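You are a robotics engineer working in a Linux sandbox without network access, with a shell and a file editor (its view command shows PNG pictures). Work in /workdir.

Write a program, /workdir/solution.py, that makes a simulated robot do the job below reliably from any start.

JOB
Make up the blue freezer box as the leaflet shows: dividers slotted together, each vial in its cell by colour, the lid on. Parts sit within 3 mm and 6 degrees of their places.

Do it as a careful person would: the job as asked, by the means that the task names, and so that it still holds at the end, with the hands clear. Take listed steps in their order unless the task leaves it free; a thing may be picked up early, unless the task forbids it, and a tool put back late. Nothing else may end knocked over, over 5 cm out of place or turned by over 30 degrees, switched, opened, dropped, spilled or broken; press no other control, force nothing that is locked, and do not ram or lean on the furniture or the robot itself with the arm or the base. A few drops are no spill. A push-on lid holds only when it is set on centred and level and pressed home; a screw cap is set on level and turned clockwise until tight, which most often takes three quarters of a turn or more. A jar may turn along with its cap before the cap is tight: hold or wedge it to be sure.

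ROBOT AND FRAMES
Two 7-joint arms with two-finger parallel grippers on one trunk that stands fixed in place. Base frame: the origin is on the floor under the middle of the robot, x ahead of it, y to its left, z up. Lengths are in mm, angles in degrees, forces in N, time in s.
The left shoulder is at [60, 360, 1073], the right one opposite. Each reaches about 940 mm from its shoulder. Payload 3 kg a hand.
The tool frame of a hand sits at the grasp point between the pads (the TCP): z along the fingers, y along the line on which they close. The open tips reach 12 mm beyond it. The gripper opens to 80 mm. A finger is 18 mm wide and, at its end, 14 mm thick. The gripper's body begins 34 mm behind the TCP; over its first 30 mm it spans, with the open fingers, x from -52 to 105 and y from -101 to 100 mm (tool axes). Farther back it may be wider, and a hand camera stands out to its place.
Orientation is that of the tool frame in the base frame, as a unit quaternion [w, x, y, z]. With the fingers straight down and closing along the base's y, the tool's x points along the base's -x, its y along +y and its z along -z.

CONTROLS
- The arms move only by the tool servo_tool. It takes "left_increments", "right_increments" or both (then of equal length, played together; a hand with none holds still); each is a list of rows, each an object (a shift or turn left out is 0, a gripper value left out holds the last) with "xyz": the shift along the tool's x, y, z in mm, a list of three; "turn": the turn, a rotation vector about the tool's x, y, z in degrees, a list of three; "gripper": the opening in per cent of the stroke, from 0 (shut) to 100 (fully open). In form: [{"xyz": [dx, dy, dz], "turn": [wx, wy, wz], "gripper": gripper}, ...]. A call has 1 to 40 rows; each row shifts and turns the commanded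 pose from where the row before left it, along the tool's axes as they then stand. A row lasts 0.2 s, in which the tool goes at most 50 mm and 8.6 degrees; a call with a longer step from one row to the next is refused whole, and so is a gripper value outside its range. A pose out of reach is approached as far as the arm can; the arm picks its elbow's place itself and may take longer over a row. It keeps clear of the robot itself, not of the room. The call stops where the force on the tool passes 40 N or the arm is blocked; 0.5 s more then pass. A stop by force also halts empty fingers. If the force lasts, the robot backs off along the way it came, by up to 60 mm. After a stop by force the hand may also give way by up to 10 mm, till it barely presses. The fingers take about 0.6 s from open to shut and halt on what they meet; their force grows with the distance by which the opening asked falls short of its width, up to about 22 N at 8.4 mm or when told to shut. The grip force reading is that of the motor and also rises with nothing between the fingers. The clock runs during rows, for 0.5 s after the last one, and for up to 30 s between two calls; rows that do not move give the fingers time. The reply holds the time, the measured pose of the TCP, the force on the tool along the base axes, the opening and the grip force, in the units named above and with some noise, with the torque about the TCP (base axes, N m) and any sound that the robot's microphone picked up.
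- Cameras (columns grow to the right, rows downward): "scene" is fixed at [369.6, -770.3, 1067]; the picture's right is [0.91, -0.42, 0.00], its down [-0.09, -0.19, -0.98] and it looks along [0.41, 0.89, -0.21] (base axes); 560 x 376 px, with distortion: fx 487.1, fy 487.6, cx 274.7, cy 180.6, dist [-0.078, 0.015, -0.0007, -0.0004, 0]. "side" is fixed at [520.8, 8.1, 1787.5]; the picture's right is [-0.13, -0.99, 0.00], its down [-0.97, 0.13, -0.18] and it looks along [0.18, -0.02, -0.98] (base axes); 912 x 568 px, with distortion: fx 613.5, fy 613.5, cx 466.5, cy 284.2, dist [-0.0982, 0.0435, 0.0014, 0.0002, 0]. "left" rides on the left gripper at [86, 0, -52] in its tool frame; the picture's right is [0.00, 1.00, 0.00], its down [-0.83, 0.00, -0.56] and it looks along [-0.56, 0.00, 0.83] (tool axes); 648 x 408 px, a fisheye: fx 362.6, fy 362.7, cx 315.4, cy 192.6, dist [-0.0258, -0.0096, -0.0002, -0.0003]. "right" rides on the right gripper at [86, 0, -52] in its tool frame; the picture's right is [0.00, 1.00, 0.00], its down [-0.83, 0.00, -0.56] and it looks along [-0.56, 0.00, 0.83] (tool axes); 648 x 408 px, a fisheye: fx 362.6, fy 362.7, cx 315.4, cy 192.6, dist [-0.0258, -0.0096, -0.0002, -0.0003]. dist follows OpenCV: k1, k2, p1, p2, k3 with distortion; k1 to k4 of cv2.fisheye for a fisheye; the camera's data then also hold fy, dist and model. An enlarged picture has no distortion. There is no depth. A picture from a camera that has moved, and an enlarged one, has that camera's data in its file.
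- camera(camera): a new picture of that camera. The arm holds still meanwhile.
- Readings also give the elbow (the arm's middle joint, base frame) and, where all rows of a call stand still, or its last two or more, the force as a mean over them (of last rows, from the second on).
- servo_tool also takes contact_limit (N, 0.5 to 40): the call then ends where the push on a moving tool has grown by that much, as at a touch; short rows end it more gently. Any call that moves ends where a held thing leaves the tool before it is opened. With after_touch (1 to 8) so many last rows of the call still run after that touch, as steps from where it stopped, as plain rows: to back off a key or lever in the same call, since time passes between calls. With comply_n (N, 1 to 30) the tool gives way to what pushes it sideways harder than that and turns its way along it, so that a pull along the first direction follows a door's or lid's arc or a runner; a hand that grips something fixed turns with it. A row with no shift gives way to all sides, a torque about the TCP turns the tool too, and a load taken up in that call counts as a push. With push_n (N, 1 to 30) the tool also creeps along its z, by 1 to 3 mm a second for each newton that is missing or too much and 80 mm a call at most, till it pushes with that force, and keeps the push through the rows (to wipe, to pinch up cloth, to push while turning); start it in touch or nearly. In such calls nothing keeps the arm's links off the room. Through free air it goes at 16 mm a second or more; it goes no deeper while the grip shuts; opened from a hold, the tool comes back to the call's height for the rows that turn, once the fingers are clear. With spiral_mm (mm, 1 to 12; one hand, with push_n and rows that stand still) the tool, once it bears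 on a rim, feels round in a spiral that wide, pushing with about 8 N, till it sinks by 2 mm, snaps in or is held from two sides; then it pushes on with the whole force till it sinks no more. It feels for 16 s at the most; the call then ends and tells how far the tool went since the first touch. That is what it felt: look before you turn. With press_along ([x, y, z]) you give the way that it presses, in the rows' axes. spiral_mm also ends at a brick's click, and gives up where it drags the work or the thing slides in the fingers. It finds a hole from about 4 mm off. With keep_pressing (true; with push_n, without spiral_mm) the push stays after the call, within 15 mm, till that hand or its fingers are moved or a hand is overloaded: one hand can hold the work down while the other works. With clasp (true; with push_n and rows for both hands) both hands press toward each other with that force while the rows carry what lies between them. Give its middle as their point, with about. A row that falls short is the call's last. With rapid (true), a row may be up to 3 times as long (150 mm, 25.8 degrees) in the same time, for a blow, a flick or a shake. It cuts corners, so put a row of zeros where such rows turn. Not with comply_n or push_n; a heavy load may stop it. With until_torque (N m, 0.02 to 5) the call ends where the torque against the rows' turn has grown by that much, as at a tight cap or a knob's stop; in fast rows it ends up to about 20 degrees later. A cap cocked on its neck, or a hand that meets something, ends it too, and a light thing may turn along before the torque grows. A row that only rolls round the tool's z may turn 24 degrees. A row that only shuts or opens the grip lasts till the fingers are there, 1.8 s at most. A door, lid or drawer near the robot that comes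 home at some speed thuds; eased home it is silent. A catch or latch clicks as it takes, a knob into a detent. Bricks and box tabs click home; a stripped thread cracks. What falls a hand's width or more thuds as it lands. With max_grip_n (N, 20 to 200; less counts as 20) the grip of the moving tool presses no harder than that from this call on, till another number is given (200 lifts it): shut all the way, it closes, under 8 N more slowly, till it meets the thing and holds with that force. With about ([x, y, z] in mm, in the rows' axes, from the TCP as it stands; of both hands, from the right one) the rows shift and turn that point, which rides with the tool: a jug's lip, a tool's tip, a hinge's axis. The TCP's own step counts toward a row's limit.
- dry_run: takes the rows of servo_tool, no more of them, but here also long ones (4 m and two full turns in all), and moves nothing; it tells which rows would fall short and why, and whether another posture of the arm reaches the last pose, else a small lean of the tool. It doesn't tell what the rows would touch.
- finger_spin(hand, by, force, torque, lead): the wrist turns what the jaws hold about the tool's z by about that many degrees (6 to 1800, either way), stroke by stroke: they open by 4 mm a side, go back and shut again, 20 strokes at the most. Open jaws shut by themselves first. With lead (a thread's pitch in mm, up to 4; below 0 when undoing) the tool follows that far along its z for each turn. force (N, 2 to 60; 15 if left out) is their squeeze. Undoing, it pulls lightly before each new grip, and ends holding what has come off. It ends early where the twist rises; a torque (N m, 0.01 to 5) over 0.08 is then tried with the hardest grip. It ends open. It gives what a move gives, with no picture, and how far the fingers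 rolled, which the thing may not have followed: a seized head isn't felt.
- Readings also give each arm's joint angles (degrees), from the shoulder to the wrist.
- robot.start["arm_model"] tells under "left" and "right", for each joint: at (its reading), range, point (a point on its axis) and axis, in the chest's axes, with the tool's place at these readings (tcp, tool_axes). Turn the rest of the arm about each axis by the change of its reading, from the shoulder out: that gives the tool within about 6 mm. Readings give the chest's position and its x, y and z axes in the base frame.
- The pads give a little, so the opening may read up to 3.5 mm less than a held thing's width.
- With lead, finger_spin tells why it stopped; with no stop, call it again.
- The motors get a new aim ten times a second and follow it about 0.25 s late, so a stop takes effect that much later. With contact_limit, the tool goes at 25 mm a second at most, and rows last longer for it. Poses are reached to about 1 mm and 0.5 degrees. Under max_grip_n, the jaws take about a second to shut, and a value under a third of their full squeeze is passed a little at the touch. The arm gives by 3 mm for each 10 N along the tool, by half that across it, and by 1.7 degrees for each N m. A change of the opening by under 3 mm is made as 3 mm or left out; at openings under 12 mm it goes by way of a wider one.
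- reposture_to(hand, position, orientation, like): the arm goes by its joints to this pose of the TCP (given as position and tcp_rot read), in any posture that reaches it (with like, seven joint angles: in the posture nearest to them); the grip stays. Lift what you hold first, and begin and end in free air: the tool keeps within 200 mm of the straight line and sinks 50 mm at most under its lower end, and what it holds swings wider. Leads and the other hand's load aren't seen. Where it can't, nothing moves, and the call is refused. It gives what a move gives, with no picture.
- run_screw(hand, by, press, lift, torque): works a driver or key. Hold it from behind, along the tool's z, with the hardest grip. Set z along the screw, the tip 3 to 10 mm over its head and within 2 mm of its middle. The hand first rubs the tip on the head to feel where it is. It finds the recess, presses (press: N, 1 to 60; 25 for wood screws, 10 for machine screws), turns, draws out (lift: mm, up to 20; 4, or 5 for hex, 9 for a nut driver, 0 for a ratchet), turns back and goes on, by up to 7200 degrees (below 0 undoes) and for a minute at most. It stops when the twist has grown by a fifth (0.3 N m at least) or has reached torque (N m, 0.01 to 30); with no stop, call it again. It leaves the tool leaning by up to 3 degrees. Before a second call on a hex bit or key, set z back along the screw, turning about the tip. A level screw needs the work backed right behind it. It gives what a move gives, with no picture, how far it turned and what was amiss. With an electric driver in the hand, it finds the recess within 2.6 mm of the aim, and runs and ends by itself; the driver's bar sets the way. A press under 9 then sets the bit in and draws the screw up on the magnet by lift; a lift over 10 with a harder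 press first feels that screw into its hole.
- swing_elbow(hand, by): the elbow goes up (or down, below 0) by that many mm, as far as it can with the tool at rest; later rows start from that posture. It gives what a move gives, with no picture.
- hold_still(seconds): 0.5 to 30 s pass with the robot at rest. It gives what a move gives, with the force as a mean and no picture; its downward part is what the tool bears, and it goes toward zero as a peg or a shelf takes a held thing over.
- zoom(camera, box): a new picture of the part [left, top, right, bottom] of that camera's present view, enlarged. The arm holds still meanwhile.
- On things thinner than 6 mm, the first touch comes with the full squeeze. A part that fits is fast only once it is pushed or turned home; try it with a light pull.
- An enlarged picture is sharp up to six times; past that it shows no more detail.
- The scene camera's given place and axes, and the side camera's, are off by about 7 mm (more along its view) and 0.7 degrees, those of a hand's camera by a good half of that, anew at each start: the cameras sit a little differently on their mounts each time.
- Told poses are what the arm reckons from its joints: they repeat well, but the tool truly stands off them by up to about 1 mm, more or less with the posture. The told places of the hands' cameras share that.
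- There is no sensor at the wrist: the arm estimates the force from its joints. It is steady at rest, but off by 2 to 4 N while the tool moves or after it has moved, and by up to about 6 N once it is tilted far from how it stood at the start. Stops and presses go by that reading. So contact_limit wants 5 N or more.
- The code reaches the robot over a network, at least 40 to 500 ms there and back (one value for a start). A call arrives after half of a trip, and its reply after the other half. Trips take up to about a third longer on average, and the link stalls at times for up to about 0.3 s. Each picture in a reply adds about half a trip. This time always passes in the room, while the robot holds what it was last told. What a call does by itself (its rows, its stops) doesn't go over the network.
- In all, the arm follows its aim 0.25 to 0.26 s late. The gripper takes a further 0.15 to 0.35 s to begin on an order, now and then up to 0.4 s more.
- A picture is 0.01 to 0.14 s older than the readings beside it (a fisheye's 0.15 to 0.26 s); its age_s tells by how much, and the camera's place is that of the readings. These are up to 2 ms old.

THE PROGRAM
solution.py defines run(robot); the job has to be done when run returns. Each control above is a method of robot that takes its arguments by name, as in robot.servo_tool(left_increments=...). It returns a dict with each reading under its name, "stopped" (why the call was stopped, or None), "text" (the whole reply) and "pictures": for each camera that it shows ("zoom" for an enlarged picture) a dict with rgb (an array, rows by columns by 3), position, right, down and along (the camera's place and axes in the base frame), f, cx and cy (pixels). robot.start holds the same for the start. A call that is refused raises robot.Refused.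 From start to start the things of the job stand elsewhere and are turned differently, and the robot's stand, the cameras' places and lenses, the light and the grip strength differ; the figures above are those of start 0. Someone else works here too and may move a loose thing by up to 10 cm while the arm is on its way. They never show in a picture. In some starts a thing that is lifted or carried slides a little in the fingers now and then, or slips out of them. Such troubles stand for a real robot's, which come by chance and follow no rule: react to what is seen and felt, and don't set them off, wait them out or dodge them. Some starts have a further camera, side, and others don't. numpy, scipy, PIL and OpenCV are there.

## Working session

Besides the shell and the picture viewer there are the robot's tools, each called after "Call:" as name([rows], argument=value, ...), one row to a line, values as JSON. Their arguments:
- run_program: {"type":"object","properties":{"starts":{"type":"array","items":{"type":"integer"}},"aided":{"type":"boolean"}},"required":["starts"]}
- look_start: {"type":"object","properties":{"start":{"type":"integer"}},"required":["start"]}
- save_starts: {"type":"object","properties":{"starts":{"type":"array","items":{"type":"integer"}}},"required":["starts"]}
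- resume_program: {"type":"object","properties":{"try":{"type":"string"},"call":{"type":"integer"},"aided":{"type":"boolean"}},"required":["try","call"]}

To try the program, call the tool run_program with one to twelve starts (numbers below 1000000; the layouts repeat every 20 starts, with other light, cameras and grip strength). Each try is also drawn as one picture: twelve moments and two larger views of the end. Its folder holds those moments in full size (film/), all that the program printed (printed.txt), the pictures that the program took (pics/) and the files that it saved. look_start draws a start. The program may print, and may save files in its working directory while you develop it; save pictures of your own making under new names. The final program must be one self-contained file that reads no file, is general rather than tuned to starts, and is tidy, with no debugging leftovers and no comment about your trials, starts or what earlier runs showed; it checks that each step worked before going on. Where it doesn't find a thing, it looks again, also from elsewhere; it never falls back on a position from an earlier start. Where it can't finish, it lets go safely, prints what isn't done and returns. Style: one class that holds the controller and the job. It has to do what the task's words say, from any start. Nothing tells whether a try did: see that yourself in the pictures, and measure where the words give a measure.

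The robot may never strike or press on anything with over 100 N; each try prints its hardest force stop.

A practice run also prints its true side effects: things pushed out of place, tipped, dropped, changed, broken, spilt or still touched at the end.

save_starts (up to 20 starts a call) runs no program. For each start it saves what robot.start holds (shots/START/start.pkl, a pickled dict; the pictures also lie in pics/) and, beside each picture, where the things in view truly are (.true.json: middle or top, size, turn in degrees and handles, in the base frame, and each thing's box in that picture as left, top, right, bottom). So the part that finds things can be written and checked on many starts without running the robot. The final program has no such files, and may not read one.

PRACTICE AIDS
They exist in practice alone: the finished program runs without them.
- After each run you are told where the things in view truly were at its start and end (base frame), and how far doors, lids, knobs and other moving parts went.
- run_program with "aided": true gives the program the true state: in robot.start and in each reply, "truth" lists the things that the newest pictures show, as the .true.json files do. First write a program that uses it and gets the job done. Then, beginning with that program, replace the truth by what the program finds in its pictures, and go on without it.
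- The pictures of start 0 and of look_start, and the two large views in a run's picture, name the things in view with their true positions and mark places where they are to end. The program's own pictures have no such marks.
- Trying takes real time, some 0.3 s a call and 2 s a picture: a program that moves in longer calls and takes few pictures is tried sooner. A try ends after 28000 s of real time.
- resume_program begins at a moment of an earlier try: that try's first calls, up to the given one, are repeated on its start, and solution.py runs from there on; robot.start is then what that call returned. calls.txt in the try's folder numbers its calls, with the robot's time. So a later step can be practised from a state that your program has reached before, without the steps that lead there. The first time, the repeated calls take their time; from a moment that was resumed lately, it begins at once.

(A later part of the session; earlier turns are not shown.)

```bash
cd /workdir && sed -n 1,420p src/b_job.py
```

```text
# ---------------------------------------------------------------- the job

SEATS = (
    [thing("long divider", frame((0, y, 0))) for y in (PITCH / 2, -PITCH / 2)]
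    + [thing("short divider", frame((x, 0, 0), (0, 0, 90)))
       for x in PITCH * np.array([0.5, -0.5, 1.5, -1.5])]
    + [thing("vial", frame((PITCH * x, PITCH * y, 0)), PATTERN[x, y])
       for x, y in sorted(PATTERN, key=lambda cell: -cell[1])]
    + [thing("lid", frame((0, 0, BOX_SHOULDER)), "blue")])

# For each kind of part: the tool's height over the bench while it is carried, and how well it must
# show in a picture. Then heights over its seat: where it is first lined up, where it enters
# something narrow, from where it may be planned to slide home by itself, and from where it does so.
HANDLING = {kind: SimpleNamespace(**dict(zip(
    ("carry", "shows", "hover", "entries", "drop", "guided"), row))) for kind, *row in (
        ("long divider", 140, 0.5, 54, (30,), 18, 17),
        ("short divider", 140, 0.5, 64, (40, 30), 18, 17),
        ("vial", 170, 0.4, 82, (40,), 6, 14),
        ("lid", 180, 0.35, 66, (14,), 0, 5.5))}
TRAVEL_HEIGHT = 190.0
FULL_STRETCH = 714.0
MARGIN = 1.5
TIGHT_MARGIN = -1.0
STEPS_PER_SEAT = 30
JIGGLES = ((0, 0, 1.5), (0, 0, -1.5), (0, 2, 0), (0, -2, 0), (2, 0, 0), (-2, 0, 0))

# Where the hands may meet (in front of the box, over the bench), and how a part may be turned.
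MEETING_PLACES = ((100, 160), (100, 220), (160, 200), (240, 250))
STANCES = np.array([frame(turn=turn) for turn in Rotation.random(800, 0).as_rotvec(degrees=True)])


class FreezerBoxJob:
    def __init__(self, robot):
        self.robot = robot
        self.readings = robot.start
        chest = np.eye(4)
        chest[:3, :3] = np.array(robot.start["chest axes"]).T
        chest[:3, 3] = robot.start["chest position"]
        self.arms = {hand: make_arm(robot.start["arm_model"][hand], chest) for hand in HANDS}
        self.lenses = {hand: make_view(robot.start["pictures"][hand]) for hand in HANDS}
        self.mounts = {hand: np.eye(4) for hand in HANDS}
        self.offsets = {hand: np.zeros(3) for hand in HANDS}
        self.aims = {hand: self.tool(hand) for hand in HANDS}
        self.loads = {}
        self.at_rest = True
        self.berth = 35.0
        self.margin = MARGIN
        self.bench = min(self.tool(hand)[2, 3] for hand in HANDS) - 315
        self.parked = {hand: arm_balls(arm, inverse(arm, self.rest_pose(hand)))
                       for hand, arm in self.arms.items()}
        self.box = None
        self.things = []
        self.doubts = []
        self.misses = []

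    # ------------------------------------------------------------ what is known

    def tool(self, hand):
        w, x, y, z = self.readings[f"{hand}_tcp_rot"]
        return frame(self.readings[f"{hand}_position"] + self.offsets[hand],
                     Rotation.from_quat([x, y, z, w]).as_rotvec(degrees=True))

    def joints(self, hand):
        return np.array(self.readings[f"{hand}_joint angles"], float)

    def opening(self, hand):
        return float(self.readings[f"{hand}_grip_width"])

    def shoulder(self, hand):
        return moved(self.arms[hand].chest, self.arms[hand].points[0])

    def heading_to(self, hand, point):
        way = point - self.shoulder(hand)
        return math.degrees(math.atan2(way[1], way[0]))

    def obstacles(self, *apart):
        """The things that stand about, without what the hands carry."""
        return without(self.things, *apart, *(load.part for load in self.loads.values()))

    def of_kind(self, *kinds):
        return [item for item in self.things if item.kind in kinds]

    def sits(self, part, seat):
        off = inv(self.box.pose @ seat.pose) @ part.pose
        allowed = (5, 5, 3) if part.kind == "lid" else 3
        return (name_of(part) == name_of(seat) and lean_of(off) < 5.5
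                and norm((moved(off, part.shape.middle) - part.shape.middle) / allowed) < 1
                and (part.kind == "vial" or abs(off[1, 0]) < 0.07))

    def seated(self):
        return [part for part in self.obstacles() if any(self.sits(part, seat) for seat in SEATS)]

    def loose(self, seat):
        return [part for part in self.obstacles(*self.seated()) if name_of(part) == name_of(seat)]

    def is_filled(self, seat):
        return any(self.sits(part, seat) for part in self.obstacles() if part.kind == seat.kind)

    def open_seats(self):
        return [seat for seat in SEATS if not self.is_filled(seat)]

    def is_missing(self, kind):
        return len(self.of_kind(kind)) < sum(seat.kind == kind for seat in SEATS)

    def misses_at(self, part):
        """How often the fingers have come away empty from about where the part is."""
        return sum(distances(miss[None, :3, 3], part)[0] < 20 for miss in self.misses)

    def forget(self, part):
        self.things = without(self.things, part)
        self.doubt(middle_of(part))

    def doubt(self, point):
        """Notes a place on the bench that has to be looked at before the work goes on."""
        if all(norm((point - place)[:2]) > 40 for place in self.doubts):
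            self.doubts.append(np.r_[point[:2], self.bench + 25])

    def shift_box(self, pose):
        for part in self.seated():
            part.pose = level(pose) @ inv(self.box.pose) @ part.pose
        self.box.pose = level(pose)

    # ------------------------------------------------------------ motion

    def command(self, control, **arguments):
        """Makes one call that gives readings, and tells why it stopped, if it did."""
        self.readings = getattr(self.robot, control)(**arguments)
        self.at_rest = control == "hold_still"
        stopped = self.readings["stopped"]
        if stopped and self.loads:
            self.readings = self.robot.hold_still(seconds=0.7)
        elif "meet the other arm" in self.readings["text"]:
            self.berth = min(self.berth + 15, 95)
        for hand, load in list(self.loads.items()):
            load.part.pose = self.tool(hand) @ inv(load.grasp)
            if self.opening(hand) < load.least:
                del self.loads[hand]
                self.aims[hand] = self.tool(hand)
                if not self.loads:
                    self.forget(load.part)
                    raise RuntimeError(f"the {name_of(load.part)} slipped from the fingers")
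        return stopped

    def miss(self, hand, goal):
        return norm(self.tool(hand)[:3, 3] - goal[:3, 3])

    def follow(self, hand, path, **limits):
        """Takes the tool through the poses, one in each row, and tells why it stopped short."""
        for first in range(0, len(path), 40):
            poses = [self.aims[hand]] + path[first:first + 40]
            rows = [{"xyz": step[:3, 3].tolist(), "turn": turn_of(step).tolist()}
                    for step in (inv(a) @ b for a, b in zip(poses, poses[1:]))]
            stopped = self.command("servo_tool", **{f"{hand}_increments": rows}, **limits)
            if stopped or self.miss(hand, poses[-1]) > 4:
                self.aims[hand] = self.tool(hand)
                return stopped
            self.aims[hand] = poses[-1]
        return None

    def servo(self, hand, goal, step, **limits):
        """Moves the tool straight toward the goal, in rows of that many mm."""
        way = inv(self.aims[hand]) @ goal
        count = 1 + int(max(norm(way[:3, 3]) / step, norm(turn_of(way)) / 6))
        return self.follow(hand, [self.aims[hand] @ share_of(way, (row + 1) / count)
                                  for row in range(count)], **limits)

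    def move(self, hand, goal, step=20.0):
        """Moves the tool straight to the goal through free air."""
        for _ in range(2):
            if norm(goal - self.aims[hand]) > 0.01 and self.servo(hand, goal, step):
                raise RuntimeError(f"the {hand} hand was stopped on its way")
        if self.miss(hand, goal) > 4:
            raise RuntimeError(f"the {hand} hand fell short")

    def glide(self, hand, goal, joints):
        """Takes the hand gently along the way that evenly turning joints give."""
        arm, start = self.arms[hand], self.joints(hand)
        error = inv(forward(arm, start)[0]) @ self.aims[hand]

        def path(count):
            return [forward(arm, start + share * (joints - start))[0] @ share_of(error, 1 - share)
                    for share in np.linspace(0, 1, count + 1)]

        rough = path(10)
        pace = max(max(norm(step[:3, 3]) / 20, norm(turn_of(step)) / 6)
                   for step in (inv(a) @ b for a, b in zip(rough, rough[1:])))
        if self.follow(hand, path(1 + int(10 * pace))[1:-1] + [goal]):
            raise RuntimeError(f"the {hand} hand was stopped on its way")
        self.move(hand, goal)

    def take_posture(self, hand, goal, joints):
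        if hand in self.loads:
            return self.glide(hand, goal, joints)
        x, y, z, w = Rotation.from_matrix(goal[:3, :3]).as_quat().tolist()
        try:
            stopped = self.command("reposture_to", hand=hand, orientation=[w, x, y, z],
                                   position=(goal[:3, 3] - self.offsets[hand]).tolist(),
                                   like=joints.tolist())
        except self.robot.Refused:
            return self.glide(hand, goal, joints)
        self.aims[hand] = self.tool(hand) if stopped else goal
        if stopped:
            raise RuntimeError(f"the {hand} hand was stopped on its way")

    def press(self, hand, force, shift=(0, 0, 0)):
        """Bears straight down with that force, while the tool goes along the shift."""
        axes, count = self.tool(hand)[:3, :3], 8 + int(norm(shift) / 7)
        rows = [{}] * 4 + [{"xyz": (shift @ axes / count).tolist()}] * count
        self.command("servo_tool", **{f"{hand}_increments": rows}, push_n=force,
                     press_along=(-axes[2]).tolist())
        self.aims[hand] = self.tool(hand)

    def set_fingers(self, hand, opening):
        row = {"gripper": float(np.clip(100 * opening / STROKE, 0, 100))}
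        for _ in range(2):
            if not self.command("servo_tool", **{f"{hand}_increments": [row, {}]}):
                break
            self.aims[hand] = self.tool(hand)

    def clear_fingers(self, hand):
        """Opens an empty hand wide, out of its camera's way."""
        if self.opening(hand) < STROKE - 5:
            self.rise(hand)
            self.set_fingers(hand, STROKE)

    def lift(self, hand, height, step):
        """Takes the tool straight up to that height."""
        self.move(hand, raised(self.aims[hand], height - self.aims[hand][2, 3]), step)

    def overhead(self, hand, pose):
        load = self.loads.get(hand)
        height = HANDLING[load.part.kind].carry if load else TRAVEL_HEIGHT
        return raised(pose, max(0.0, self.bench + height - pose[2, 3]))

    def rise(self, hand):
        above = self.overhead(hand, self.aims[hand])
        if self.miss(hand, above) > 20:
            self.move(hand, above, step=20 if hand in self.loads else 35)

    def rest_pose(self, hand):
        """Where the hand is out of the way. With a load it stays low and well over the bench."""
        x, y, _ = self.shoulder(hand)
        if hand in self.loads:
            here = self.aims[hand]
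            for turn, ahead in itertools.product((0, 40, -40), (-30, -100)):
                place = self.box.pose[:3, 3] + (ahead, math.copysign(390, y), 0)
                pose = self.overhead(hand, frame(place, (0, 0, turn)) @ frame(-here[:3, 3]) @ here)
                if self.free_posture(hand, pose) is not None:
                    return pose
        return frame((x + 370, 1.15 * y, self.bench + 330)) @ FINGERS_DOWN

    def balls(self, hand, joints):
        centres, radii = arm_balls(self.arms[hand], joints)
        if hand in self.loads:
            load = self.loads[hand]
            part = forward(self.arms[hand], joints)[0] @ inv(load.grasp)
            centres = np.vstack([centres, moved(part, load.part.shape.corners)])
            radii = np.r_[radii, np.full(8, 5.0)]
        return centres, radii

    def way_through(self, hand, route):
        """The arm's way through these poses, with evenly turning joints; or None.

        It tells the least room to the things, and whether it crowds the other arm.
        """
        postures = [inverse(self.arms[hand], pose) for pose in route]
        if any(joints is None for joints in postures):
            return None
        swept = [self.balls(hand, joints)
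                 for start, end in zip([self.joints(hand)] + postures, postures)
                 for joints in np.linspace(start, end, 4 + int(np.abs(end - start).max() / 6))]
        other = self.balls(OTHER[hand], self.joints(OTHER[hand]))
        gaps = [gap_between(balls, other) for balls in swept]
        return SimpleNamespace(
            legs=list(zip(route, postures)), crowds=min(gaps) < min(25, gaps[0] - 2),
            room=min(clearance(centres, self.obstacles(), self.bench, radii, enough=20)
                     for centres, radii in swept[1:]))

    def swing(self, hand, goal, make_way=True):
        """Takes the hand by its joints to a pose in free air, round what is in the way."""
        here, stays = self.aims[hand], OTHER[hand] in self.loads or not make_way
        routes = ([goal], [raised(here, 50), raised(goal, 50), goal],
                  [raised(here, 110), raised(goal, 110), goal], [self.rest_pose(hand), goal])
        ways = []
        for way in filter(None, (self.way_through(hand, route) for route in routes)):
            ways += [way] if way.room >= 5 else []
            if way.room >= 20 and not (stays and way.crowds):
                break
        if not ways:
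            raise RuntimeError(f"the {hand} hand has no free way")
        way = min(ways, key=lambda way: (stays and way.crowds, -way.room))
        if way.crowds and make_way:
            self.park(OTHER[hand], make_way=False)
        for pose, joints in way.legs:
            self.take_posture(hand, pose, joints)

    def travel(self, hand, goal):
        """Goes up, over and down to the goal."""
        self.rise(hand)
        self.swing(hand, self.overhead(hand, goal))
        self.move(hand, goal)

    def make_room(self, hand, tools):
        """Parks the other arm if it is in the way of these poses."""
        other = self.balls(OTHER[hand], self.joints(OTHER[hand]))
        postures = [inverse(self.arms[hand], tool) for tool in tools]
        if any(joints is not None and gap_between(self.balls(hand, joints), other) < 20
               for joints in postures):
            self.park(OTHER[hand])

    def park(self, hand, make_way=True):
        if norm(self.aims[hand] - self.rest_pose(hand)) > 5:
            self.rise(hand)
            self.swing(hand, self.rest_pose(hand), make_way)

    # ------------------------------------------------------------ looking

    def look(self, hand, centre=None, radius=None):
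        """A picture from the hand's camera: all of it, or enlarged round a point."""
        if not self.at_rest:
            self.command("hold_still", seconds=0.5)
        camera = self.tool(hand) @ CAMERA
        if radius is None:
            picture = self.robot.camera(camera=hand)["pictures"][hand]
        else:
            lens = self.lenses[hand]
            lens.pose = camera @ self.mounts[hand]
            half = max(40.0, lens.focal[0] * math.atan(radius / norm(centre - camera[:3, 3])))
            half = np.minimum(half, lens.size / 2 - 1)
            middle = project(lens, centre).clip(half, lens.size - 1 - half)
            window = np.r_[middle - half, middle + half].astype(int).tolist()
            picture = self.robot.zoom(camera=hand, box=window)["pictures"]["zoom"]
        view = make_view(picture)
        view.camera, view.told = camera, frame(self.offsets[hand]) @ view.told
        view.pose = remounted(view, self.mounts[hand])
        view.hands = [(self.tool(side), hand_solids(self.opening(side))) for side in HANDS]
        return view

    def look_at_part(self, hand, part):
        return self.look(hand, middle_of(part), 30 + norm(part.shape.corners[0]))

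    def free_posture(self, hand, tool):
        """Joint angles for a pose in free air, or None."""
        if stretch(self.arms[hand], tool) > FULL_STRETCH - 8:
            return None
        joints = inverse(self.arms[hand], tool)
        if joints is not None:
            centres, radii = arm_balls(self.arms[hand], joints)
            if clearance(centres, self.obstacles(), self.bench, radii, enough=30) >= 25:
                return joints
        return None

    def vantages(self, hand, target, distance, slants, turn, count, rolls=(0,)):
        """Poses from which the hand sees the target from sides as different as may be."""
        headings = self.heading_to(hand, target) + np.linspace(-turn, turn, 9)
        options = [tool for tool in (aiming(target, distance, *angles)
                                     for angles in itertools.product(headings, slants, rolls))
                   if tool[2, 3] > self.bench + TRAVEL_HEIGHT - 20
                   and self.free_posture(hand, tool) is not None]
        chosen = options[:1]
        while len(chosen) < min(count, len(options)):
            chosen.append(max(options, key=lambda tool: min(
                norm((tool - other)[:3, :3] * [[1], [1], [2]]) for other in chosen)))
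        return sorted(chosen, key=lambda tool: inverse(self.arms[hand], tool)[6])

    def look_round(self, target, distance=330, radius=None):
        """Pictures of a place from several sides, by the nearer free hand."""
        hand = min(HANDS, key=lambda side: (side in self.loads, norm(target - self.shoulder(side))))
        self.clear_fingers(hand)
        views = []
        for tool in self.vantages(hand, target, distance, (15, 28, 42), 70, 4):
            self.travel(hand, tool)
            views.append(self.look(hand, target, radius))
        return views

    def overview(self, target, slant):
        """A wide picture of a place from each hand."""
        for hand, side in zip(HANDS, (1, -1)):
            self.clear_fingers(hand)
            self.travel(hand, aiming(target + (0, 90 * side, 0), 540, -20 * side, slant))
        return [self.look(hand) for hand in HANDS]

    # ------------------------------------------------------------ finding things

    def best_fit(self, views, kind, guesses, spread, least, colour=None):
        """The best fit from these guesses, or None if none shows well enough."""
        others = [item for item in self.things if item.kind != kind or kind in PARTS]
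        items = [thing(kind, pose, colour) for pose in guesses]
        return max((item for item in items if fit(views, item, others, spread) > least),
                   key=lambda item: item.share, default=None)

    def shows(self, views, part, spread):
        """Fits a part to the views anew, and tells whether it is there."""
        if part.kind == "vial":
            spread = np.r_[spread[:5], 0.01]
        return (fit(views, part, self.things, spread) > HANDLING[part.kind].shows
                and (part.colour is None or tinted(views, part, without(self.things, part))))

    def covered(self, views, item):
        """Whether two of the views take in the thing from near by."""
        point = middle_of(item)[None]
        others = without(self.things, item) if item.kind in PARTS else []
        return sum(inside(view, project(view, point))[0] and not hidden(view, point, others)[0]
                   and norm(point - view.pose[:3, 3]) < 450 for view in views) >= 2

    def is_printed(self, point):
        """Whether a point lies on the leaflet or behind it."""
        places = [moved(inv(leaflet.pose), point) for leaflet in self.of_kind("leaflet")]
        return any(abs(x) < 230 and z < (14 if point[2] > self.bench + 20 else -12)
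                   for x, _, z in places)

    def find_box(self, views):
        guesses = [frame(spot.point - (0, 0, 20), (0, 0, long_way(spot) % 180 - 180))
                   for spot in distinct(spots(views, "blue", (5000, 18000), 16))
                   if abs(spot.point[2] - self.bench) < 200 and not self.is_printed(spot.point)]
        return self.best_fit(views, "box", guesses, (20, 20, 20, 0.5, 0.5, 12), 0.3)

    def sight_box(self, hand):
```

```bash
cd /workdir && sed -n 420,810p src/b_job.py
```

```text
    def sight_box(self, hand):
        """Views of the box from all round, each with the box's pose as it shows there."""
        sightings, centre = [], middle_of(self.box)
        for tool in self.vantages(hand, centre, 270, (8, 30, 52), 100, 6, (-25, 25)):
            self.travel(hand, tool)
            view, seen = self.look(hand, centre, 92), thing("box", self.box.pose)
            fit([view], seen, [], (22, 22, 16, 1.5, 1.5, 5))
            if fit([view], seen, [], (3, 3, 3, 1.5, 1.5, 1)) > 0.65:
                sightings.append((view, seen.pose))
        if len(sightings) < 3:
            raise RuntimeError(f"the {hand} camera does not show the box well")
        return sightings

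    def calibrate(self):
        """Finds how the cameras truly sit on the hands, from pictures of the box."""
        self.box.pose, self.mounts, offsets = calibration(
            {hand: self.sight_box(hand) for hand in HANDS}, self.box.pose)
        self.bench = self.box.pose[2, 3] - BOX_FLOOR
        for hand in HANDS:
            self.offsets[hand] += offsets[hand]
            self.aims[hand] = frame(offsets[hand]) @ self.aims[hand]

    def find_leaflet(self, views):
        standing = frame((*self.box.pose[:2, 3] + (225, 0), self.bench + 134), (0, 0, -90))
        guesses = face_guesses(views, (210, 148.5), whiteness, standing @ frame(turn=(61, 0, 0)),
                               (130, 300, 0, 50, 0, 0), 1)
        return self.best_fit(views, "leaflet", guesses, (15, 8, 15, 3, 3, 2), 0.5)

    def find_board(self, views, kind, place):
        start = frame((*place[:2], self.bench + BOARD_TOP), (0, 0, -90))
        guesses = face_guesses(views, SHAPES[kind].solids[0, 1, :2], warmth, start,
                               (160, 170, 0, 70, 0, 0), 3)
        return self.best_fit(views, kind, [raised(pose, -BOARD_TOP) for pose in guesses],
                             (12, 12, 0.3, 0.1, 0.1, 6), 0.45)

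    def find_layout(self):
        """Finds the box and the leaflet, looking from elsewhere while one is missing."""
        ahead = (self.shoulder("left") + self.shoulder("right"))[:2] / 2 + (640, 30)
        for shift in np.array([(0, 0), (100, 0), (0, 150), (0, -180), (-100, 0)]):
            self.box = self.find_box(self.overview(np.r_[ahead + shift, self.bench], 38))
            if self.box:
                self.things, self.bench = [self.box], self.box.pose[2, 3] - BOX_FLOOR
                views = self.overview(self.box.pose[:3, 3] + np.r_[(130, 0) - shift / 3, 40], 45)
                leaflet = self.find_leaflet(views)
                if leaflet:
                    self.things.append(leaflet)
                    return views
        raise LookupError("the box and the leaflet are not both to be seen")

    def survey_board(self, kind, side):
        """Finds a board on that side of the box, and takes stock of the parts there."""
        for x, y in ((-30, 235), (-30, 400), (-140, 235), (60, 235)):
            place = self.box.pose[:3, 3] + (x, side * y, 10)
            views = self.look_round(place)
            board = self.find_board(views, kind, place)
            if board:
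                self.things.append(board)
                return self.take_stock(views, place)
        raise LookupError(f"the {kind} is not to be seen")

    def survey(self):
        """Finds the things, calibrates both cameras on the box and takes stock of the parts."""
        views = self.find_layout()
        self.calibrate()
        for hand, view in zip(HANDS, views):
            view.pose = remounted(view, self.mounts[hand])
        fit(views, self.of_kind("leaflet")[0], self.things, (10, 8, 10, 3, 3, 2))
        self.survey_board("divider board", 1)
        self.survey_board("vial board", -1)

    def has_room(self, part, slack=2):
        """Whether a part would be over the bench and outside of the known things."""
        points = moved(part.pose, surface_points(part.shape.solids * (1, 0, 1), 8))
        return points[:, 2].min() > self.bench - 2 - slack and all(
            (distances(points, other) < 4).mean() < 0.4 if other.kind in PARTS
            else (distances(points, other) < -slack).mean() < 0.2 for other in self.things)

    def cuts_through(self, divider):
        points = moved(divider.pose, surface_points(divider.shape.solids * (1, 0, 1), 2))
        return sum((distances(points, other) < -0.6).sum() for other in self.of_kind(*DIVIDERS)) > 7

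    def holders(self, kind):
        """The poses of this kind of divider in those holders that are vacant."""
        return [pose for board in self.of_kind("divider board") for name, x, y in HOLDERS
                if name == kind
                and self.has_room(thing(kind, pose := board.pose @ frame((x, y, BOARD_TOP))))]

    def find_held_dividers(self, views):
        """Finds the dividers that stand in the board's holders."""
        new = [thing(kind, pose) for kind in DIVIDERS for pose in self.holders(kind)]
        new = [item for item in new if self.covered(views, item)]
        self.things += new
        for divider in new:
            share = fit(views, divider, self.things, (3, 2.5, 0.5, 3, 0.5, 1.5))
            if share < (0.45 if gleam(views, divider) > 1.5 else 0.65):
                self.things = without(self.things, divider)

    def find_stray_divider(self, views, kind, place):
        """Finds a divider that has left its holder, however it stands, leans or lies."""
        half = SHAPES[kind].solids[0, 1, 0], DIVIDER_HEIGHT / 2
        faces = [face for roll, sway in ((0, 70), (90, 20)) for face in face_guesses(
            views, half, brightness, frame((*place[:2], self.bench + 30), (roll, 0, 0)),
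            (130, 130, 30, 90, 35, sway), 8)]
        guesses = [face @ frame(turn=(flip, 0, 0)) @ frame((0, 0, -half[1]))
                   for face in faces for flip in (90, -90)]
        edges = face_guesses(views, (half[0], 6), glint, frame((*place[:2], self.bench + 50)),
                             (130, 130, 25, 90, 20, 0), 12)
        guesses += [edge @ hanging for edge in edges
                    for hanging in (frame((0, 0, -DIVIDER_HEIGHT)), frame(turn=(180, 0, 0)))]
        homes = self.holders(kind) + [self.box.pose @ s.pose for s in SEATS if s.kind == kind]
        guesses += [pose @ frame((x, 0, z)) for x in (-10, 0, 10) for z in (2, 12)
                    for pose in homes if norm((pose[:3, 3] - place)[:2]) < 130]
        best, least = None, 0.74
        for item in (thing(kind, pose) for pose in guesses):
            if self.has_room(item, slack=4.5) and self.covered(views, item):
                fit(views, item, self.things, (5, 4, 5, 10, 5, 5))
                seen = sum(len(visible_edges(view, item, self.things)) for view in views)
                rank = item.share + 0.03 * (seen / len(item.shape.edges)
                                            - min(self.misses_at(item), 2))
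                if rank > least and self.has_room(item) and not self.cuts_through(item):
                    best, least = item, rank
        self.things += [best] if best else []

    def fit_vial(self, views, cap):
        """The vial that a cap belongs to, whether it stands, leans or lies; or None."""
        middle = middle_of(cap)
        leaning = [frame(middle, (0, 0, heading)) @ frame(turn=(0, lean, 0))
                   @ frame(-cap.shape.middle)
                   for lean in (90, 70, 50, 25) for heading in range(0, 360, 30)]
        standing = [cap.pose] if middle[2] - self.bench > 45 else []
        guesses = standing + [pose for pose in leaning if self.has_room(thing("vial", pose), 4)]
        vial = (self.best_fit(views, "vial", standing, (3, 3, 3, 4, 4, 0.01), 0.55, cap.colour)
                or self.best_fit(views, "vial", guesses, (3, 3, 3, 18, 18, 0.01),
                                 HANDLING["vial"].shows, cap.colour))
        if vial and vial.colour == "yellow" and is_reversed(views, vial, self.things):
            return None
        return vial

    def find_vials(self, views):
        caps = [thing("vial", frame(spot.point - SHAPES["vial"].middle), colour)
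                for colour in sorted(set(PATTERN.values()))
                for spot in distinct(spots(views, colour, (90, 520), 4))
                if 0 < spot.point[2] - self.bench < 115 and not self.is_printed(spot.point)
                and all(norm(spot.point - middle_of(vial)) > 12 for vial in self.of_kind("vial"))]
        caps = [cap for cap in caps if self.covered(views, cap)]
        known, found = self.things, []
        for cap in sorted(caps, key=lambda item: -item.pose[2, 3]):
            caps = [other for other in without(caps, cap) if other.pose[2, 3] > self.bench - 10]
            self.things = known + found + caps
            found += filter(None, [self.fit_vial(views, cap)])
        self.things = known
        for vial in sorted(found, key=lambda item: -item.share):
            if all(distances(middle_of(vial)[None], other) > 0 for other in self.of_kind("vial")):
                self.things.append(vial)

    def fit_lid(self, views, handle):
        """The lid under a handle, level or tilted; or None.

        The fewer views agree on the handle, the better the lid has to fit.
        """
        guesses = [frame(handle.point, (0, 0, long_way(handle))) @ frame(turn=(roll, pitch, 0))
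                   @ frame(-SHAPES["lid"].middle)
                   for roll in (0, -22, 22) for pitch in (0, -20, 20, -40, 40)]
        least = 0.8 - 0.1 * handle.rank
        return (self.best_fit(views, "lid", guesses[:1], (6, 4, 4, 1, 1, 10), least, "blue")
                or self.best_fit(views, "lid", guesses, (6, 4, 4, 12, 12, 10), least + 0.2, "blue"))

    def find_lid(self, views):
        known, self.things = self.things, without(self.things, *self.of_kind("lid"))
        lids = (self.fit_lid(views, spot) for spot in distinct(spots(views, "blue", (330, 1200), 5))
                if 45 < spot.point[2] - self.bench < 150 and not self.is_printed(spot.point))
        lid = next((lid for lid in lids if lid and self.covered(views, lid)), None)
        self.things = self.things + [lid] if lid else known

    def find_tumbled_lid(self, views, place):
        """Finds the lid on its side or on its back, where its handle shows pale through it."""
        handles = face_guesses(views, (21.6, 5.6), lambda rgb: -warmth(rgb),
                               frame((*place[:2], self.bench + 35)), (130, 130, 30, 90, 15, 0), 6)
        guesses = [handle @ frame(turn=(roll, 0, 0)) @ frame((0, 0, -LID_HEIGHT - 3))
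                   for handle in handles for roll in (180, 155, 205, 90, -90)]
        guesses = [pose for pose in guesses if self.has_room(thing("lid", pose), 8)]
        lid = self.best_fit(views, "lid", guesses, (6, 6, 6, 12, 12, 10), 0.5, "blue")
        self.things += [lid] if lid and self.covered(views, lid) else []

    def follow_box(self, views, elsewhere=()):
        """Finds the box anew, with its contents: where it was, or at a pose elsewhere."""
        seen = self.best_fit(views, "box", [self.box.pose, *elsewhere],
                             (4, 4, 0.3, 0.05, 0.05, 2.5), 0.4)
        if seen:
            self.shift_box(seen.pose)

    def take_stock(self, views, place):
        """Brings what is known of the things up to date with these views of a place."""
        if self.covered(views, self.box):
            self.follow_box(views, [
                raised(box.pose, rise) for box in filter(None, [self.find_box(views)])
                if abs(rise := (self.box.pose - box.pose)[2, 3]) < 8])
        for board in self.of_kind("divider board", "vial board"):
            if self.covered(views, board):
                kind, pose = board.kind, board.pose
                board.pose = (self.best_fit(views, kind, [pose], (6, 6, 0.3, 0.1, 0.1, 3), 0.45)
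                              or self.find_board(views, kind, pose[:3, 3]) or board).pose
        for part in self.obstacles(*self.seated()):
            if (part.kind in PARTS and self.covered(views, part)
                    and not self.shows(views, part, (4, 4, 2, 2, 2, 3))):
                self.things = without(self.things, part)
        if any(map(self.is_missing, DIVIDERS)):
            self.find_held_dividers(views)
        for kind in filter(self.is_missing, DIVIDERS):
            self.find_stray_divider(views, kind, place)
        self.find_vials(views)
        if self.is_missing("lid") or self.loose(SEATS[-1]):
            self.find_lid(views)
        if self.is_missing("lid") and len(self.open_seats()) == 1:
            self.find_tumbled_lid(views, place)

    def inspect(self, place):
        self.take_stock(self.look_round(place), place)

    def search(self, seat):
        """Looks round for a part: first where it belongs, then all over the bench."""
        places = [middle_of(item) for item in self.of_kind(
            "divider board" if seat.kind in DIVIDERS else "vial board", "box")]
        places += [np.r_[self.box.pose[:2, 3] + (x, y), self.bench + 25]
                   for x in (-130, 60) for y in (0, -220, 220, -440, 440)]
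        for place in places:
            self.inspect(place)
            if self.loose(seat) or self.is_filled(seat):
                return
        raise LookupError(f"no {name_of(seat)} is to be seen")

    def look_at_box(self, height):
        """A close picture from each hand, shifted so that both show the box in the same place."""
        centre = moved(self.box.pose, (0, 0, height))
        views = [self.look(hand, centre, 88) for hand in HANDS]
        self.follow_box(views)
        spread = (1.2, 1.2, 1.2, 0.12, 0.12, 0.25)
        sightings = [self.best_fit([view], "box", [self.box.pose], spread, 0.35) for view in views]
        if not any(seen and seen.share > 0.6 for seen in sightings):
            self.doubt(centre)
            raise RuntimeError("the box is not where it was")
        for view, seen in zip(views, sightings):
            if seen:
                view.pose = self.box.pose @ inv(seen.pose) @ view.pose
        return views

    # ------------------------------------------------------------ planning

    def lifted(self, tool):
        return raised(tool, max(0.0, self.bench + TRAVEL_HEIGHT - tool[2, 3]))

    def strain(self, hand, tool):
        """A cost for stretching the arm, tilting the hand and turning its camera away."""
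        reach = max(stretch(self.arms[hand], pose) for pose in (tool, self.lifted(tool)))
        turn = yaw_of(tool @ spin(90)) - 90 - self.heading_to(hand, tool[:3, 3])
        return (np.inf if reach > FULL_STRETCH else 0.1 * max(0.0, reach - 680)
                + (lean_of(tool @ FINGERS_DOWN) / 40) ** 2 + abs((turn + 180) % 360 - 180) / 200)

    def can_work_at(self, hand, part, tool, width):
        """Whether the hand and the arm get down to this pose, clear of the parked other arm."""
        if any(self.gap_over(part, raised(tool, lift), width, 0)[1] < self.margin - 0.5
               for lift in (12, 30, 60, 120)):
            return False
        postures = [inverse(self.arms[hand], pose) for pose in (tool, self.lifted(tool))]
        if any(joints is None for joints in postures) or abs(postures[0] - postures[1])[6] > 90:
            return False
        return all(clearance(links_of(balls)[0], self.obstacles(part), self.bench, LINK_RADIUS) > 5
                   and gap_between(balls, self.parked[OTHER[hand]]) > 25
                   for balls in (arm_balls(self.arms[hand], joints) for joints in postures))

    def gap_over(self, part, tool, width, drop):
        """How far over this pose the hand has to stay, the drop at most, and its room there.

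        Fingers that open against something on both sides would wedge and lift it.
        """
        points, obstacles = hand_points(width, width + PLAY), self.obstacles(part)
        for gap in np.arange(0, drop + 1, 1.5):
            room = clearance(moved(raised(tool, gap), points), obstacles, self.bench, enough=6)
            if room >= 1.8 * MARGIN or room < gap - drop:
                break
        return gap, room

    def best_pose(self, hand, part, places, grasp, width, drop=0, limit=np.inf):
        """The cheapest pose of the tool that holds the part at one of these places.

        With it comes the gap by which the hand has to stay above it, the drop at most.
        """
        best = None
        tools = [place @ twin @ grasp for place in places for twin in twins_of(part.kind)]
        for strain, tool in sorted(((self.strain(hand, tool), tool) for tool in tools),
                                   key=lambda pair: pair[0]):
            if strain >= limit:
                break
            gap, room = self.gap_over(part, tool, width, drop)
            cost = (strain + 0.1 * gap + 0.4 * (6 - room) + 3 * max(0.0, MARGIN - room)
                    + 4 * sum(is_near(tool, miss) for miss in self.misses))
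            if (room >= self.margin and cost < limit
                    and self.can_work_at(hand, part, raised(tool, gap), width)):
                best, limit = SimpleNamespace(tool=tool, gap=gap, cost=cost), cost
        return best

    def plan_pick(self, hand, part, start, grasp, limit=np.inf):
        if part.kind == "vial":
            start = along(start[:3, 2], start[:3, 3])
        entry = grasp.pose @ grasp.askew @ frame((0, 0, -3 * grasp.pinch))
        pick = self.best_pose(hand, part, [start], entry, grasp.width, 0, limit - grasp.cost)
        return pick and SimpleNamespace(
            part=part, hand=hand, grasp=grasp, tool=pick.tool, start=pick.tool @ inv(entry),
            cost=grasp.cost + pick.cost, direct=False)

    def plan_move(self, part, start, goals, drop, limit=np.inf):
        """The cheapest hand and grasp that take the part from the start to one of the goals."""
        best = None
        for grasp, hand in itertools.product(GRASPS[part.kind], HANDS):
            plan = self.plan_pick(hand, part, start, grasp, limit)
            put = plan and self.best_pose(hand, part, goals, grasp.pose, grasp.width, drop,
                                          limit - plan.cost)
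            if put:
                best, limit = plan, plan.cost + put.cost
                best.cost, best.put = limit, put
        return best

    def free_places(self, part, stance, lanes=(0, -50, 50, -100, 100, -150, 150)):
        """Places along the front of the bench where the part, turned so, has room."""
        points = moved(stance, surface_points(part.shape.solids, 8))
        foot = np.r_[points.mean(0)[:2], points[:, 2].min()]
        shifts = [self.box.pose[:3, 3] + (x, y, -BOX_FLOOR) - foot
                  for x in (-112, -140) for y in lanes]
        return [frame(shift) @ stance for shift in shifts
                if clearance(points + shift, self.obstacles(part), -np.inf) >= 12]

    def places_aside(self, part):
        return self.free_places(part, level(part.pose), lanes=(-430, -500))

    def stopovers(self, part, goal):
        """Free places from which the part can be taken to the goal."""
        stances = {"lid": [spin(90)], "vial": [np.eye(4)] + [
            spin(heading) @ frame(turn=(0, 90, 0)) for heading in (180, 135, 225, 90, 270)]}
        found = []
        for stance in stances.get(part.kind, []):
            found += itertools.islice(
                (place for place in self.free_places(part, stance)
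                 if self.plan_move(part, place, [goal], HANDLING[part.kind].drop)), 2)
        return found

    def plan_meeting(self, giver, part, held, width, goal):
        """How the other hand can take a held part over: its grasp and both tools' poses.

        A hand that can't set a divider in takes it low, so that it can hand the upper edge back.
        """
        taker, options = OTHER[giver], []
        for grasp in GRASPS[part.kind]:
            if not grasp.pinch and not turn_of(grasp.askew).any():
                put = self.best_pose(taker, part, [goal], grasp.pose, grasp.width,
                                     HANDLING[part.kind].drop)
                cost = grasp.cost + put.cost if put else 40 + grasp.pose[2, 3] / 10
                points = hand_points(grasp.width + PLAY)
                for pose in (twin @ grasp.pose for twin in twins_of(part.kind)):
                    way = [inv(held) @ pose @ frame((0, 0, -back)) for back in (0, 25, 60)]
                    room = min(outside(moved(step, points), hand_solids(width + PLAY)).min()
                               for step in way)
                    if room > 7 and (put or part.kind in DIVIDERS):
                        options.append((cost, pose, grasp))
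        options = sorted(options, key=lambda option: option[0])[:8]
        middle = (self.shoulder("left")[1] + self.shoulder("right")[1]) / 2
        for (back, height), (_, pose, grasp) in itertools.product(MEETING_PLACES, options):
            centre = frame((self.box.pose[0, 3] - back, middle, self.bench + height))
            holds = {giver: held, taker: pose}
            ease = np.min([STANCES[:, :3, :3] @ holds[hand][:3, 2] @ (0.3, -side, -1)
                           for hand, side in zip(HANDS, (1, -1))], 0)
            for stance in STANCES[np.argsort(-ease)[:12]]:
                tools = {hand: centre @ stance @ holds[hand] for hand in HANDS}
                if self.can_meet(tools, taker):
                    return SimpleNamespace(tools=tools, pose=pose, grasp=grasp)
        return None

    def can_meet(self, tools, taker):
        postures = {hand: self.free_posture(hand, tools[hand]) for hand in HANDS}
        waiting = self.free_posture(taker, tools[taker] @ frame((0, 0, -150)))
        if waiting is None or any(joints is None for joints in postures.values()):
            return False
        balls = [arm_balls(self.arms[hand], postures[hand]) for hand in HANDS]
        return abs(waiting - postures[taker]).max() < 60 and all(
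            gap_between(links_of(one), other) > 15 for one, other in zip(balls, balls[::-1]))

    def plan_fetch(self, parts, goal):
        """How to pick one of the parts: for its seat, else for a stopover or the other hand."""
        best = None
        for part in parts:
            best = self.plan_move(part, part.pose, [goal], HANDLING[part.kind].drop,
                                  best.cost if best else np.inf) or best
```

```bash
cd /workdir && sed -n 810,1181p src/b_job.py
```

```text
                                  best.cost if best else np.inf) or best
        if best:
            best.direct = True
            return best
        for part in parts:
            picks = sorted(filter(None, (self.plan_pick(hand, part, part.pose, grasp)
                                         for grasp in GRASPS[part.kind] for hand in HANDS)),
                           key=lambda plan: plan.cost)
            if picks and part.kind not in DIVIDERS:
                best = self.plan_move(part, part.pose, self.stopovers(part, goal), 0)
            if not best and part.kind != "vial":
                best = next((plan for plan in picks[:12] if self.plan_meeting(
                    plan.hand, part, plan.grasp.pose, plan.grasp.width, goal)), None)
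            if best:
                break
        return best

    def drag_shifts(self, part, axis):
        """The shifts along which a part can slide freely, first those that end most in the open.

        A vial would roll away sideways, so it goes only about along its axis.
        """
        body = moved(raised(part.pose, 3), surface_points(part.shape.solids * (1, 0, 1), 5))
        others, ranked = self.obstacles(part), []
        for turn in (-15, 0, 15, 165, 180, 195) if part.kind == "vial" else range(0, 360, 15):
            way = moved(spin(turn), (*axis[:2], 0)) / norm(axis[:2])
            for length in range(10, 190, 10):
                points = body + length * way
                room = clearance(points, others, -np.inf, enough=25)
                if room < -1.2 or points[:, 0].min() < self.box.pose[0, 3] - 180:
                    break
                if length % 30 == 0:
                    above = clearance(points[::20] + (0, 0, 50), others, -np.inf, enough=100)
                    ranked.append((room + 0.4 * above + 0.1 * length * (1 - way[0]), length * way))
        return [shift for _, shift in sorted(ranked, key=lambda pair: -pair[0])]

    def plan_drag(self, part):
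        """How shut fingertips can bear on a part and drag it out to where it can be gripped."""
        lengthwise, radius = (2, CAP_RADIUS) if part.kind == "vial" else (0, DIVIDER_THICKNESS)
        axis, corners = part.pose[:3, lengthwise], moved(part.pose, part.shape.corners)
        points = corners.mean(0) + np.linspace(-axis, axis, 5) * 0.4 * np.ptp(corners @ axis)
        tools = [frame(point, (0, 0, turn)) @ frame(turn=(0, tilt, 0)) @ FINGERS_DOWN
                 @ frame((0, 0, -14 - radius)) for tilt in range(-45, 46, 15)
                 for point in points for turn in range(0, 360, 15)]

        def is_free(hand, tool):
            return self.strain(hand, tool) < np.inf and self.gap_over(part, tool, 0, 0)[1] > 1

        holds = [hold for hold in itertools.product(HANDS, tools) if is_free(*hold)]
        for shift in self.drag_shifts(part, axis):
            lead = corners.mean(0) + 20 * shift / norm(shift)
            for hand, tool in sorted(holds, key=lambda hold: norm(hold[1][:3, 3] - lead)
                                     + 20 * self.strain(*hold)):
                path = [frame(step) @ tool for step in np.linspace(shift, 0 * shift, 9)]
                if (all(is_free(hand, pose) for pose in path)
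                        and all(self.can_work_at(hand, part, pose, 0) for pose in path[::8])):
                    return SimpleNamespace(part=part, hand=hand, tool=tool, shift=shift)
        return None

    # ------------------------------------------------------------ handling parts

    def grip(self, hand, part, pose, grasp, back):
        """Brings the open fingers round the part from that direction, and shuts them on it."""
        tool = part.pose @ pose @ grasp.askew
        self.move(hand, frame(20 * back) @ tool)
        if not grasp.pinch:
            self.servo(hand, tool, step=2.5, contact_limit=10)
        elif (self.servo(hand, frame(-3 * back) @ tool, step=2.5, contact_limit=6)
              and self.miss(hand, tool) < 8):
            # The hand gives way after a touch, but the tips have to be down beside the divider.
            self.servo(hand, frame(-back) @ tool, step=2.5)
        if (self.tool(hand) - tool)[:3, 3] @ back < 3 + grasp.pinch:
            asked, give = (grasp.width - 5, 2.5) if grasp.pinch else (0, 4.5)
            self.set_fingers(hand, asked)
            if max(1, grasp.width - give) < self.opening(hand) < grasp.width + 2.5:
                self.loads[hand] = SimpleNamespace(
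                    part=part, grasp=inv(part.pose) @ self.tool(hand) if grasp.pinch else pose,
                    width=grasp.width, least=(asked + self.opening(hand)) / 2, troubles=0)
                return True
            self.set_fingers(hand, grasp.width + PLAY)
        self.move(hand, frame(50 * back) @ self.aims[hand], step=10)
        return False

    def pick(self, plan):
        """Looks at the part once more from just above it, grips it and lifts it."""
        hand, part, grasp = plan.hand, plan.part, plan.grasp
        part.pose = plan.start
        above = raised(plan.tool, max(45.0, self.bench + 120 - plan.tool[2, 3]))
        self.make_room(hand, [plan.tool, above])
        self.rise(hand)
        self.set_fingers(hand, grasp.width + PLAY)
        self.travel(hand, above)
        up, closing = np.abs(part.pose[2, :3]), plan.tool[:3, 1]
        back = (0, 0, 1) - closing[2] * closing
        back /= norm(back)
        if not self.shows([self.look_at_part(hand, part)], part, np.r_[3 - 2.5 * up, 1 + 2 * up]):
            self.forget(part)
            raise RuntimeError(f"the {name_of(part)} is not where it was")
        if not self.grip(hand, part, grasp.pose, grasp, back):
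            self.misses.append(plan.tool)
            self.forget(part)
            raise RuntimeError(f"the fingers did not get hold of the {name_of(part)}")
        self.move(hand, frame(30 * back) @ self.aims[hand], step=6)

    def drag(self, plan):
        """Drags the part under the shut fingertips. Where it ends has to be looked at."""
        hand, part, tool = plan.hand, plan.part, plan.tool
        self.make_room(hand, [tool, frame(plan.shift) @ tool])
        self.rise(hand)
        self.set_fingers(hand, 0)
        self.travel(hand, raised(tool, 20))
        self.servo(hand, raised(tool, -8), step=2.5, contact_limit=6)
        self.misses.append(tool)
        self.press(hand, 9, plan.shift)
        part.pose = frame(0.8 * plan.shift) @ part.pose
        self.forget(part)
        self.lift(hand, tool[2, 3] + 30, step=8)

    def release(self, hand):
        self.set_fingers(hand, self.loads.pop(hand).width + PLAY + 0.5)

    def measure_load(self, hand, views, slack):
        """Finds how the part hangs in the fingers: the pads leave it free only in their plane."""
        load = self.loads[hand]
        across = np.abs(load.grasp[:3, 1])
        sway = 0.05 if load.width == DIVIDER_THICKNESS else 1.5
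        for free in (slack, 25):
            load.part.pose = self.tool(hand) @ inv(load.grasp)
            spread = np.r_[free - (free - 2.5) * across, sway + free * across]
            if load.part.kind == "vial":
                spread[5] = 0.01
            if fit(views, load.part, self.things, spread) > HANDLING[load.part.kind].shows:
                load.grasp = inv(load.part.pose) @ self.tool(hand)
                return
        raise RuntimeError(f"the {name_of(load.part)} does not show in the fingers")

    def hand_over(self, giver, meeting):
        """Passes the part to the other hand, which takes it at another place."""
        taker, load = OTHER[giver], self.loads[giver]
        self.park(taker)
        self.set_fingers(taker, meeting.grasp.width + PLAY)
        self.travel(giver, meeting.tools[giver])
        self.swing(taker, meeting.tools[taker] @ frame((0, 0, -150)), make_way=False)
        for away, slack in ((90, 8), (55, 4)):
            self.move(taker, load.part.pose @ meeting.pose @ frame((0, 0, -away)))
            self.measure_load(giver, [self.look_at_part(hand, load.part) for hand in HANDS], slack)
        taken = self.grip(taker, load.part, meeting.pose, meeting.grasp, -self.aims[taker][:3, 2])
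        if taken and giver in self.loads:
            self.release(giver)
        free = giver if taken else taker
        self.move(free, self.aims[free] @ frame((0, 0, -30)), step=8)
        self.move(free, self.aims[free] @ frame((0, 0, -70)))
        self.park(free, make_way=False)

    def set_down(self, hand, places=()):
        """Puts the held part down at one of these places, else on the bench as it hangs."""
        load = self.loads[hand]
        anywhere = [place for turn in (0, 45, 90, -45)
                    for place in self.free_places(load.part, spin(turn) @ load.part.pose)]
        put = (self.best_pose(hand, load.part, places, load.grasp, load.width, 4.5)
               or self.best_pose(hand, load.part, anywhere, load.grasp, load.width, 30))
        if put is None:
            raise RuntimeError(f"there is no place to put the {name_of(load.part)} down")
        self.make_room(hand, [put.tool])
        self.travel(hand, raised(put.tool, 45))
        self.servo(hand, raised(put.tool, put.gap - 1), step=3, contact_limit=7)
        self.release(hand)
        load.part.pose = put.tool @ inv(load.grasp)
        self.move(hand, raised(self.aims[hand], 40), step=8)

    def watch_from(self, hand, tools):
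        """Brings the free hand to where it sees the box, clear of the other one at these poses.

        It looks across the fingers of the first of them, and stays where it is if that will do.
        """
        side, worker = 1 if hand == "right" else -1, OTHER[hand]
        target, closing = moved(self.box.pose, (0, 0, 50)), tools[0][:3, 1]
        postures = [inverse(self.arms[worker], pose)
                    for tool in tools for pose in (tool, self.lifted(tool))]
        busy = [self.balls(worker, joints) for joints in postures if joints is not None]
        options = [aiming(target, distance, side * heading, slant) for distance in (330, 390, 460)
                   for slant in (63, 52) for heading in (50, 35, 65, 20, 80, 5, -10, 95)]
        for tool in sorted(options, key=lambda tool: (norm(np.cross(tool[:3, 1], closing)) < 0.5,
                                                      self.miss(hand, tool) > 12)):
            joints = self.free_posture(hand, tool)
            if joints is not None and all(gap_between(self.balls(hand, joints), other) > self.berth
                                          for other in busy):
                if self.miss(hand, tool) > 12:
                    self.clear_fingers(hand)
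                    self.travel(hand, tool)
                return True
        return False

    def jiggle(self, hand):
        """Bears lightly on a part that sticks, twists and shifts it, and tells whether it sinks."""
        start, centre = self.tool(hand), level(self.loads[hand].part.pose)
        for x, y, twist in JIGGLES:
            goal = centre @ frame((x, y, -2.5), (0, 0, twist)) @ inv(centre) @ start
            if self.follow(hand, [goal, goal]):
                break
            if (start - self.tool(hand))[2, 3] > 1.6:
                return True
        return False

    def lower(self, hand, tool, gap, limit):
        """Lowers the tool to its pose, taking out what the arm strays to the side at each entry.

        It ends the gap above that pose, or at a touch, and tells whether the part is well in.
        """
        handling, bias = HANDLING[self.loads[hand].part.kind], np.zeros(3)
        heights = [entry + over for entry in handling.entries for over in (6, 3.5, 1)]

        def is_in():
            return (self.tool(hand) - tool)[2, 3] < max(gap + 2.5, handling.guided)

        for height in heights + [gap + 4, gap]:
            goal = frame(bias) @ raised(tool, height)
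            if self.servo(hand, goal, step=2.5, contact_limit=limit):
                if (is_in() or not self.jiggle(hand)
                        or self.servo(hand, goal, step=2.5, contact_limit=limit)):
                    break
            bias[:2] += 0.6 * (tool - self.tool(hand))[:2, 3]
        return is_in()

    def line_up(self, hand, seat, height, slack):
        """Holds the part that high over its seat, as both cameras see it."""
        load = self.loads[hand]
        for _ in range(3):
            tool = raised(self.box.pose @ seat, height) @ load.grasp
            if self.miss(hand, tool) > 10:
                if self.servo(hand, tool, step=5, contact_limit=12):
                    self.rise(hand)
                    self.doubt(middle_of(self.box))
                    raise RuntimeError(f"something is in the way of the {name_of(load.part)}")
            self.move(hand, tool)
            self.measure_load(hand, self.look_at_box(35 + height / 2), slack)
            off = inv(raised(self.box.pose @ seat, height)) @ load.part.pose
            if norm(off[:3, 3]) < 3 and norm(turn_of(off)) < 2.5:
                break

    def placing(self, hand, goal):
        load = self.loads[hand]
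        return self.best_pose(hand, load.part, [goal], load.grasp, load.width,
                              HANDLING[load.part.kind].drop)

    def set_in(self, hand, put):
        """Lines the part up over its seat by sight, lowers it in, lets go and looks at it."""
        load = self.loads[hand]
        part, handling = load.part, HANDLING[load.part.kind]
        seat = inv(self.box.pose) @ put.tool @ inv(load.grasp)
        above = raised(put.tool, handling.hover)
        self.make_room(hand, [put.tool])
        self.travel(hand, above)
        if not self.watch_from(OTHER[hand], [put.tool]):
            raise RuntimeError(f"the {OTHER[hand]} hand finds no place to watch from")
        if self.miss(hand, above) > 10:
            self.swing(hand, self.overhead(hand, above), make_way=False)
        self.line_up(hand, seat, handling.hover, 8)
        for limit, aside in ((10, 0), (13, 0.7), (13, -0.7), (16, 0)):
            self.line_up(hand, seat, handling.entries[0] + 9, 6)
            tool = self.box.pose @ seat @ frame((0, aside, 0)) @ load.grasp
            gap, room = self.gap_over(part, tool, load.width, handling.drop)
            if room < -1:
                raise RuntimeError(f"the {name_of(part)} has slid too far in the fingers")
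            if self.lower(hand, tool, gap, limit):
                break
            self.lift(hand, tool[2, 3] + handling.entries[0] + 9, step=6)
        else:
            self.doubt(middle_of(self.box))
            raise RuntimeError(f"the {name_of(part)} sticks above its seat")
        if part.kind == "lid":
            self.press(hand, 25)
        self.release(hand)
        part.pose = self.box.pose @ seat
        self.lift(hand, tool[2, 3] + handling.hover, step=12)
        if not self.shows(self.look_at_box(45), part, (2, 2, 8, 3, 4, 2)):
            self.forget(part)

    # ------------------------------------------------------------ the whole job

    def fetch(self, parts, goal):
        """Picks one of the parts, by preference one that has fallen on the box.

        A part that the fingers have missed twice is first dragged into the open, if it can be.
        """
        for part in parts:
            if self.misses_at(part) % 3 == 2 and (plan := self.plan_drag(part)):
                return self.drag(plan)
        fallen = [part for part in parts if distances(middle_of(part)[None], self.box) < 35]
        for choice, margin in itertools.product((fallen, parts), (MARGIN, TIGHT_MARGIN)):
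            self.margin = margin
            plan = self.plan_fetch(choice, goal)
            self.margin = MARGIN
            if plan:
                if plan.direct:
                    self.watch_from(OTHER[plan.hand], [plan.put.tool, plan.tool])
                return self.pick(plan)
        return self.uncover(parts[0])

    def uncover(self, part):
        """Makes way to a part that can't be gripped: takes the lid away, or drags the part out."""
        for lid in without(self.loose(SEATS[-1]), part):
            plan = self.plan_move(lid, lid.pose, self.places_aside(lid), 0)
            if plan and distances(middle_of(part)[None], lid) < 100:
                return self.pick(plan)
        plan = self.plan_drag(part)
        if plan:
            return self.drag(plan)
        self.forget(part)
        raise RuntimeError(f"there is no way to get at the {name_of(part)}")

    def advance(self, seat):
        """Takes the next step toward filling the seat."""
        goal = self.box.pose @ seat.pose
        if self.doubts:
            return self.inspect(self.doubts.pop())
        for hand, load in self.loads.items():
            if name_of(load.part) != name_of(seat):
                return self.set_down(hand, self.places_aside(load.part))
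            put = load.troubles < 3 and self.placing(hand, goal)
            if put:
                return self.set_in(hand, put)
            meeting = (load.troubles < 3 and load.part.kind != "vial"
                       and self.plan_meeting(hand, load.part, load.grasp, load.width, goal))
            if meeting:
                return self.hand_over(hand, meeting)
            return self.set_down(hand, self.stopovers(load.part, goal))
        if not self.loose(seat):
            return self.search(seat)
        return self.fetch(self.loose(seat), goal)

    def attempt(self, step, *arguments):
        """Takes a step, and tells whether it went without trouble."""
        try:
            step(*arguments)
        except (RuntimeError, self.robot.Refused) as trouble:
            print(f"Trying again: {trouble}.")
            return False
        return True

    def assemble(self):
        if not any(self.attempt(self.survey) for _ in range(3)):
            raise LookupError("the bench could not be surveyed")
        steps = collections.Counter()
        while seats := self.open_seats():
            steps[id(seats[0])] += 1
            if steps[id(seats[0])] > STEPS_PER_SEAT:
                raise LookupError(f"the {name_of(seats[0])} would not go in")
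            if not self.attempt(self.advance, seats[0]):
                for load in self.loads.values():
                    load.troubles += 1

    def withdraw(self, hand):
        """Puts down what the hand still holds, and takes it clear of the work."""
        if hand in self.loads:
            self.set_down(hand)
        self.park(hand)

    def run(self):
        try:
            self.assemble()
        except LookupError as trouble:
            print(f"Giving up: {trouble}.")
        for hand in sorted(HANDS, key=lambda side: side not in self.loads):
            if not any(self.attempt(self.withdraw, hand) for _ in range(3)):
                print(f"The {hand} hand could not be taken clear.")
        left = [name_of(seat) for seat in self.open_seats()]
        print(f"Not in place: {', '.join(left)}." if left else "The freezer box is made up.")


def run(robot):
    FreezerBoxJob(robot).run()
```

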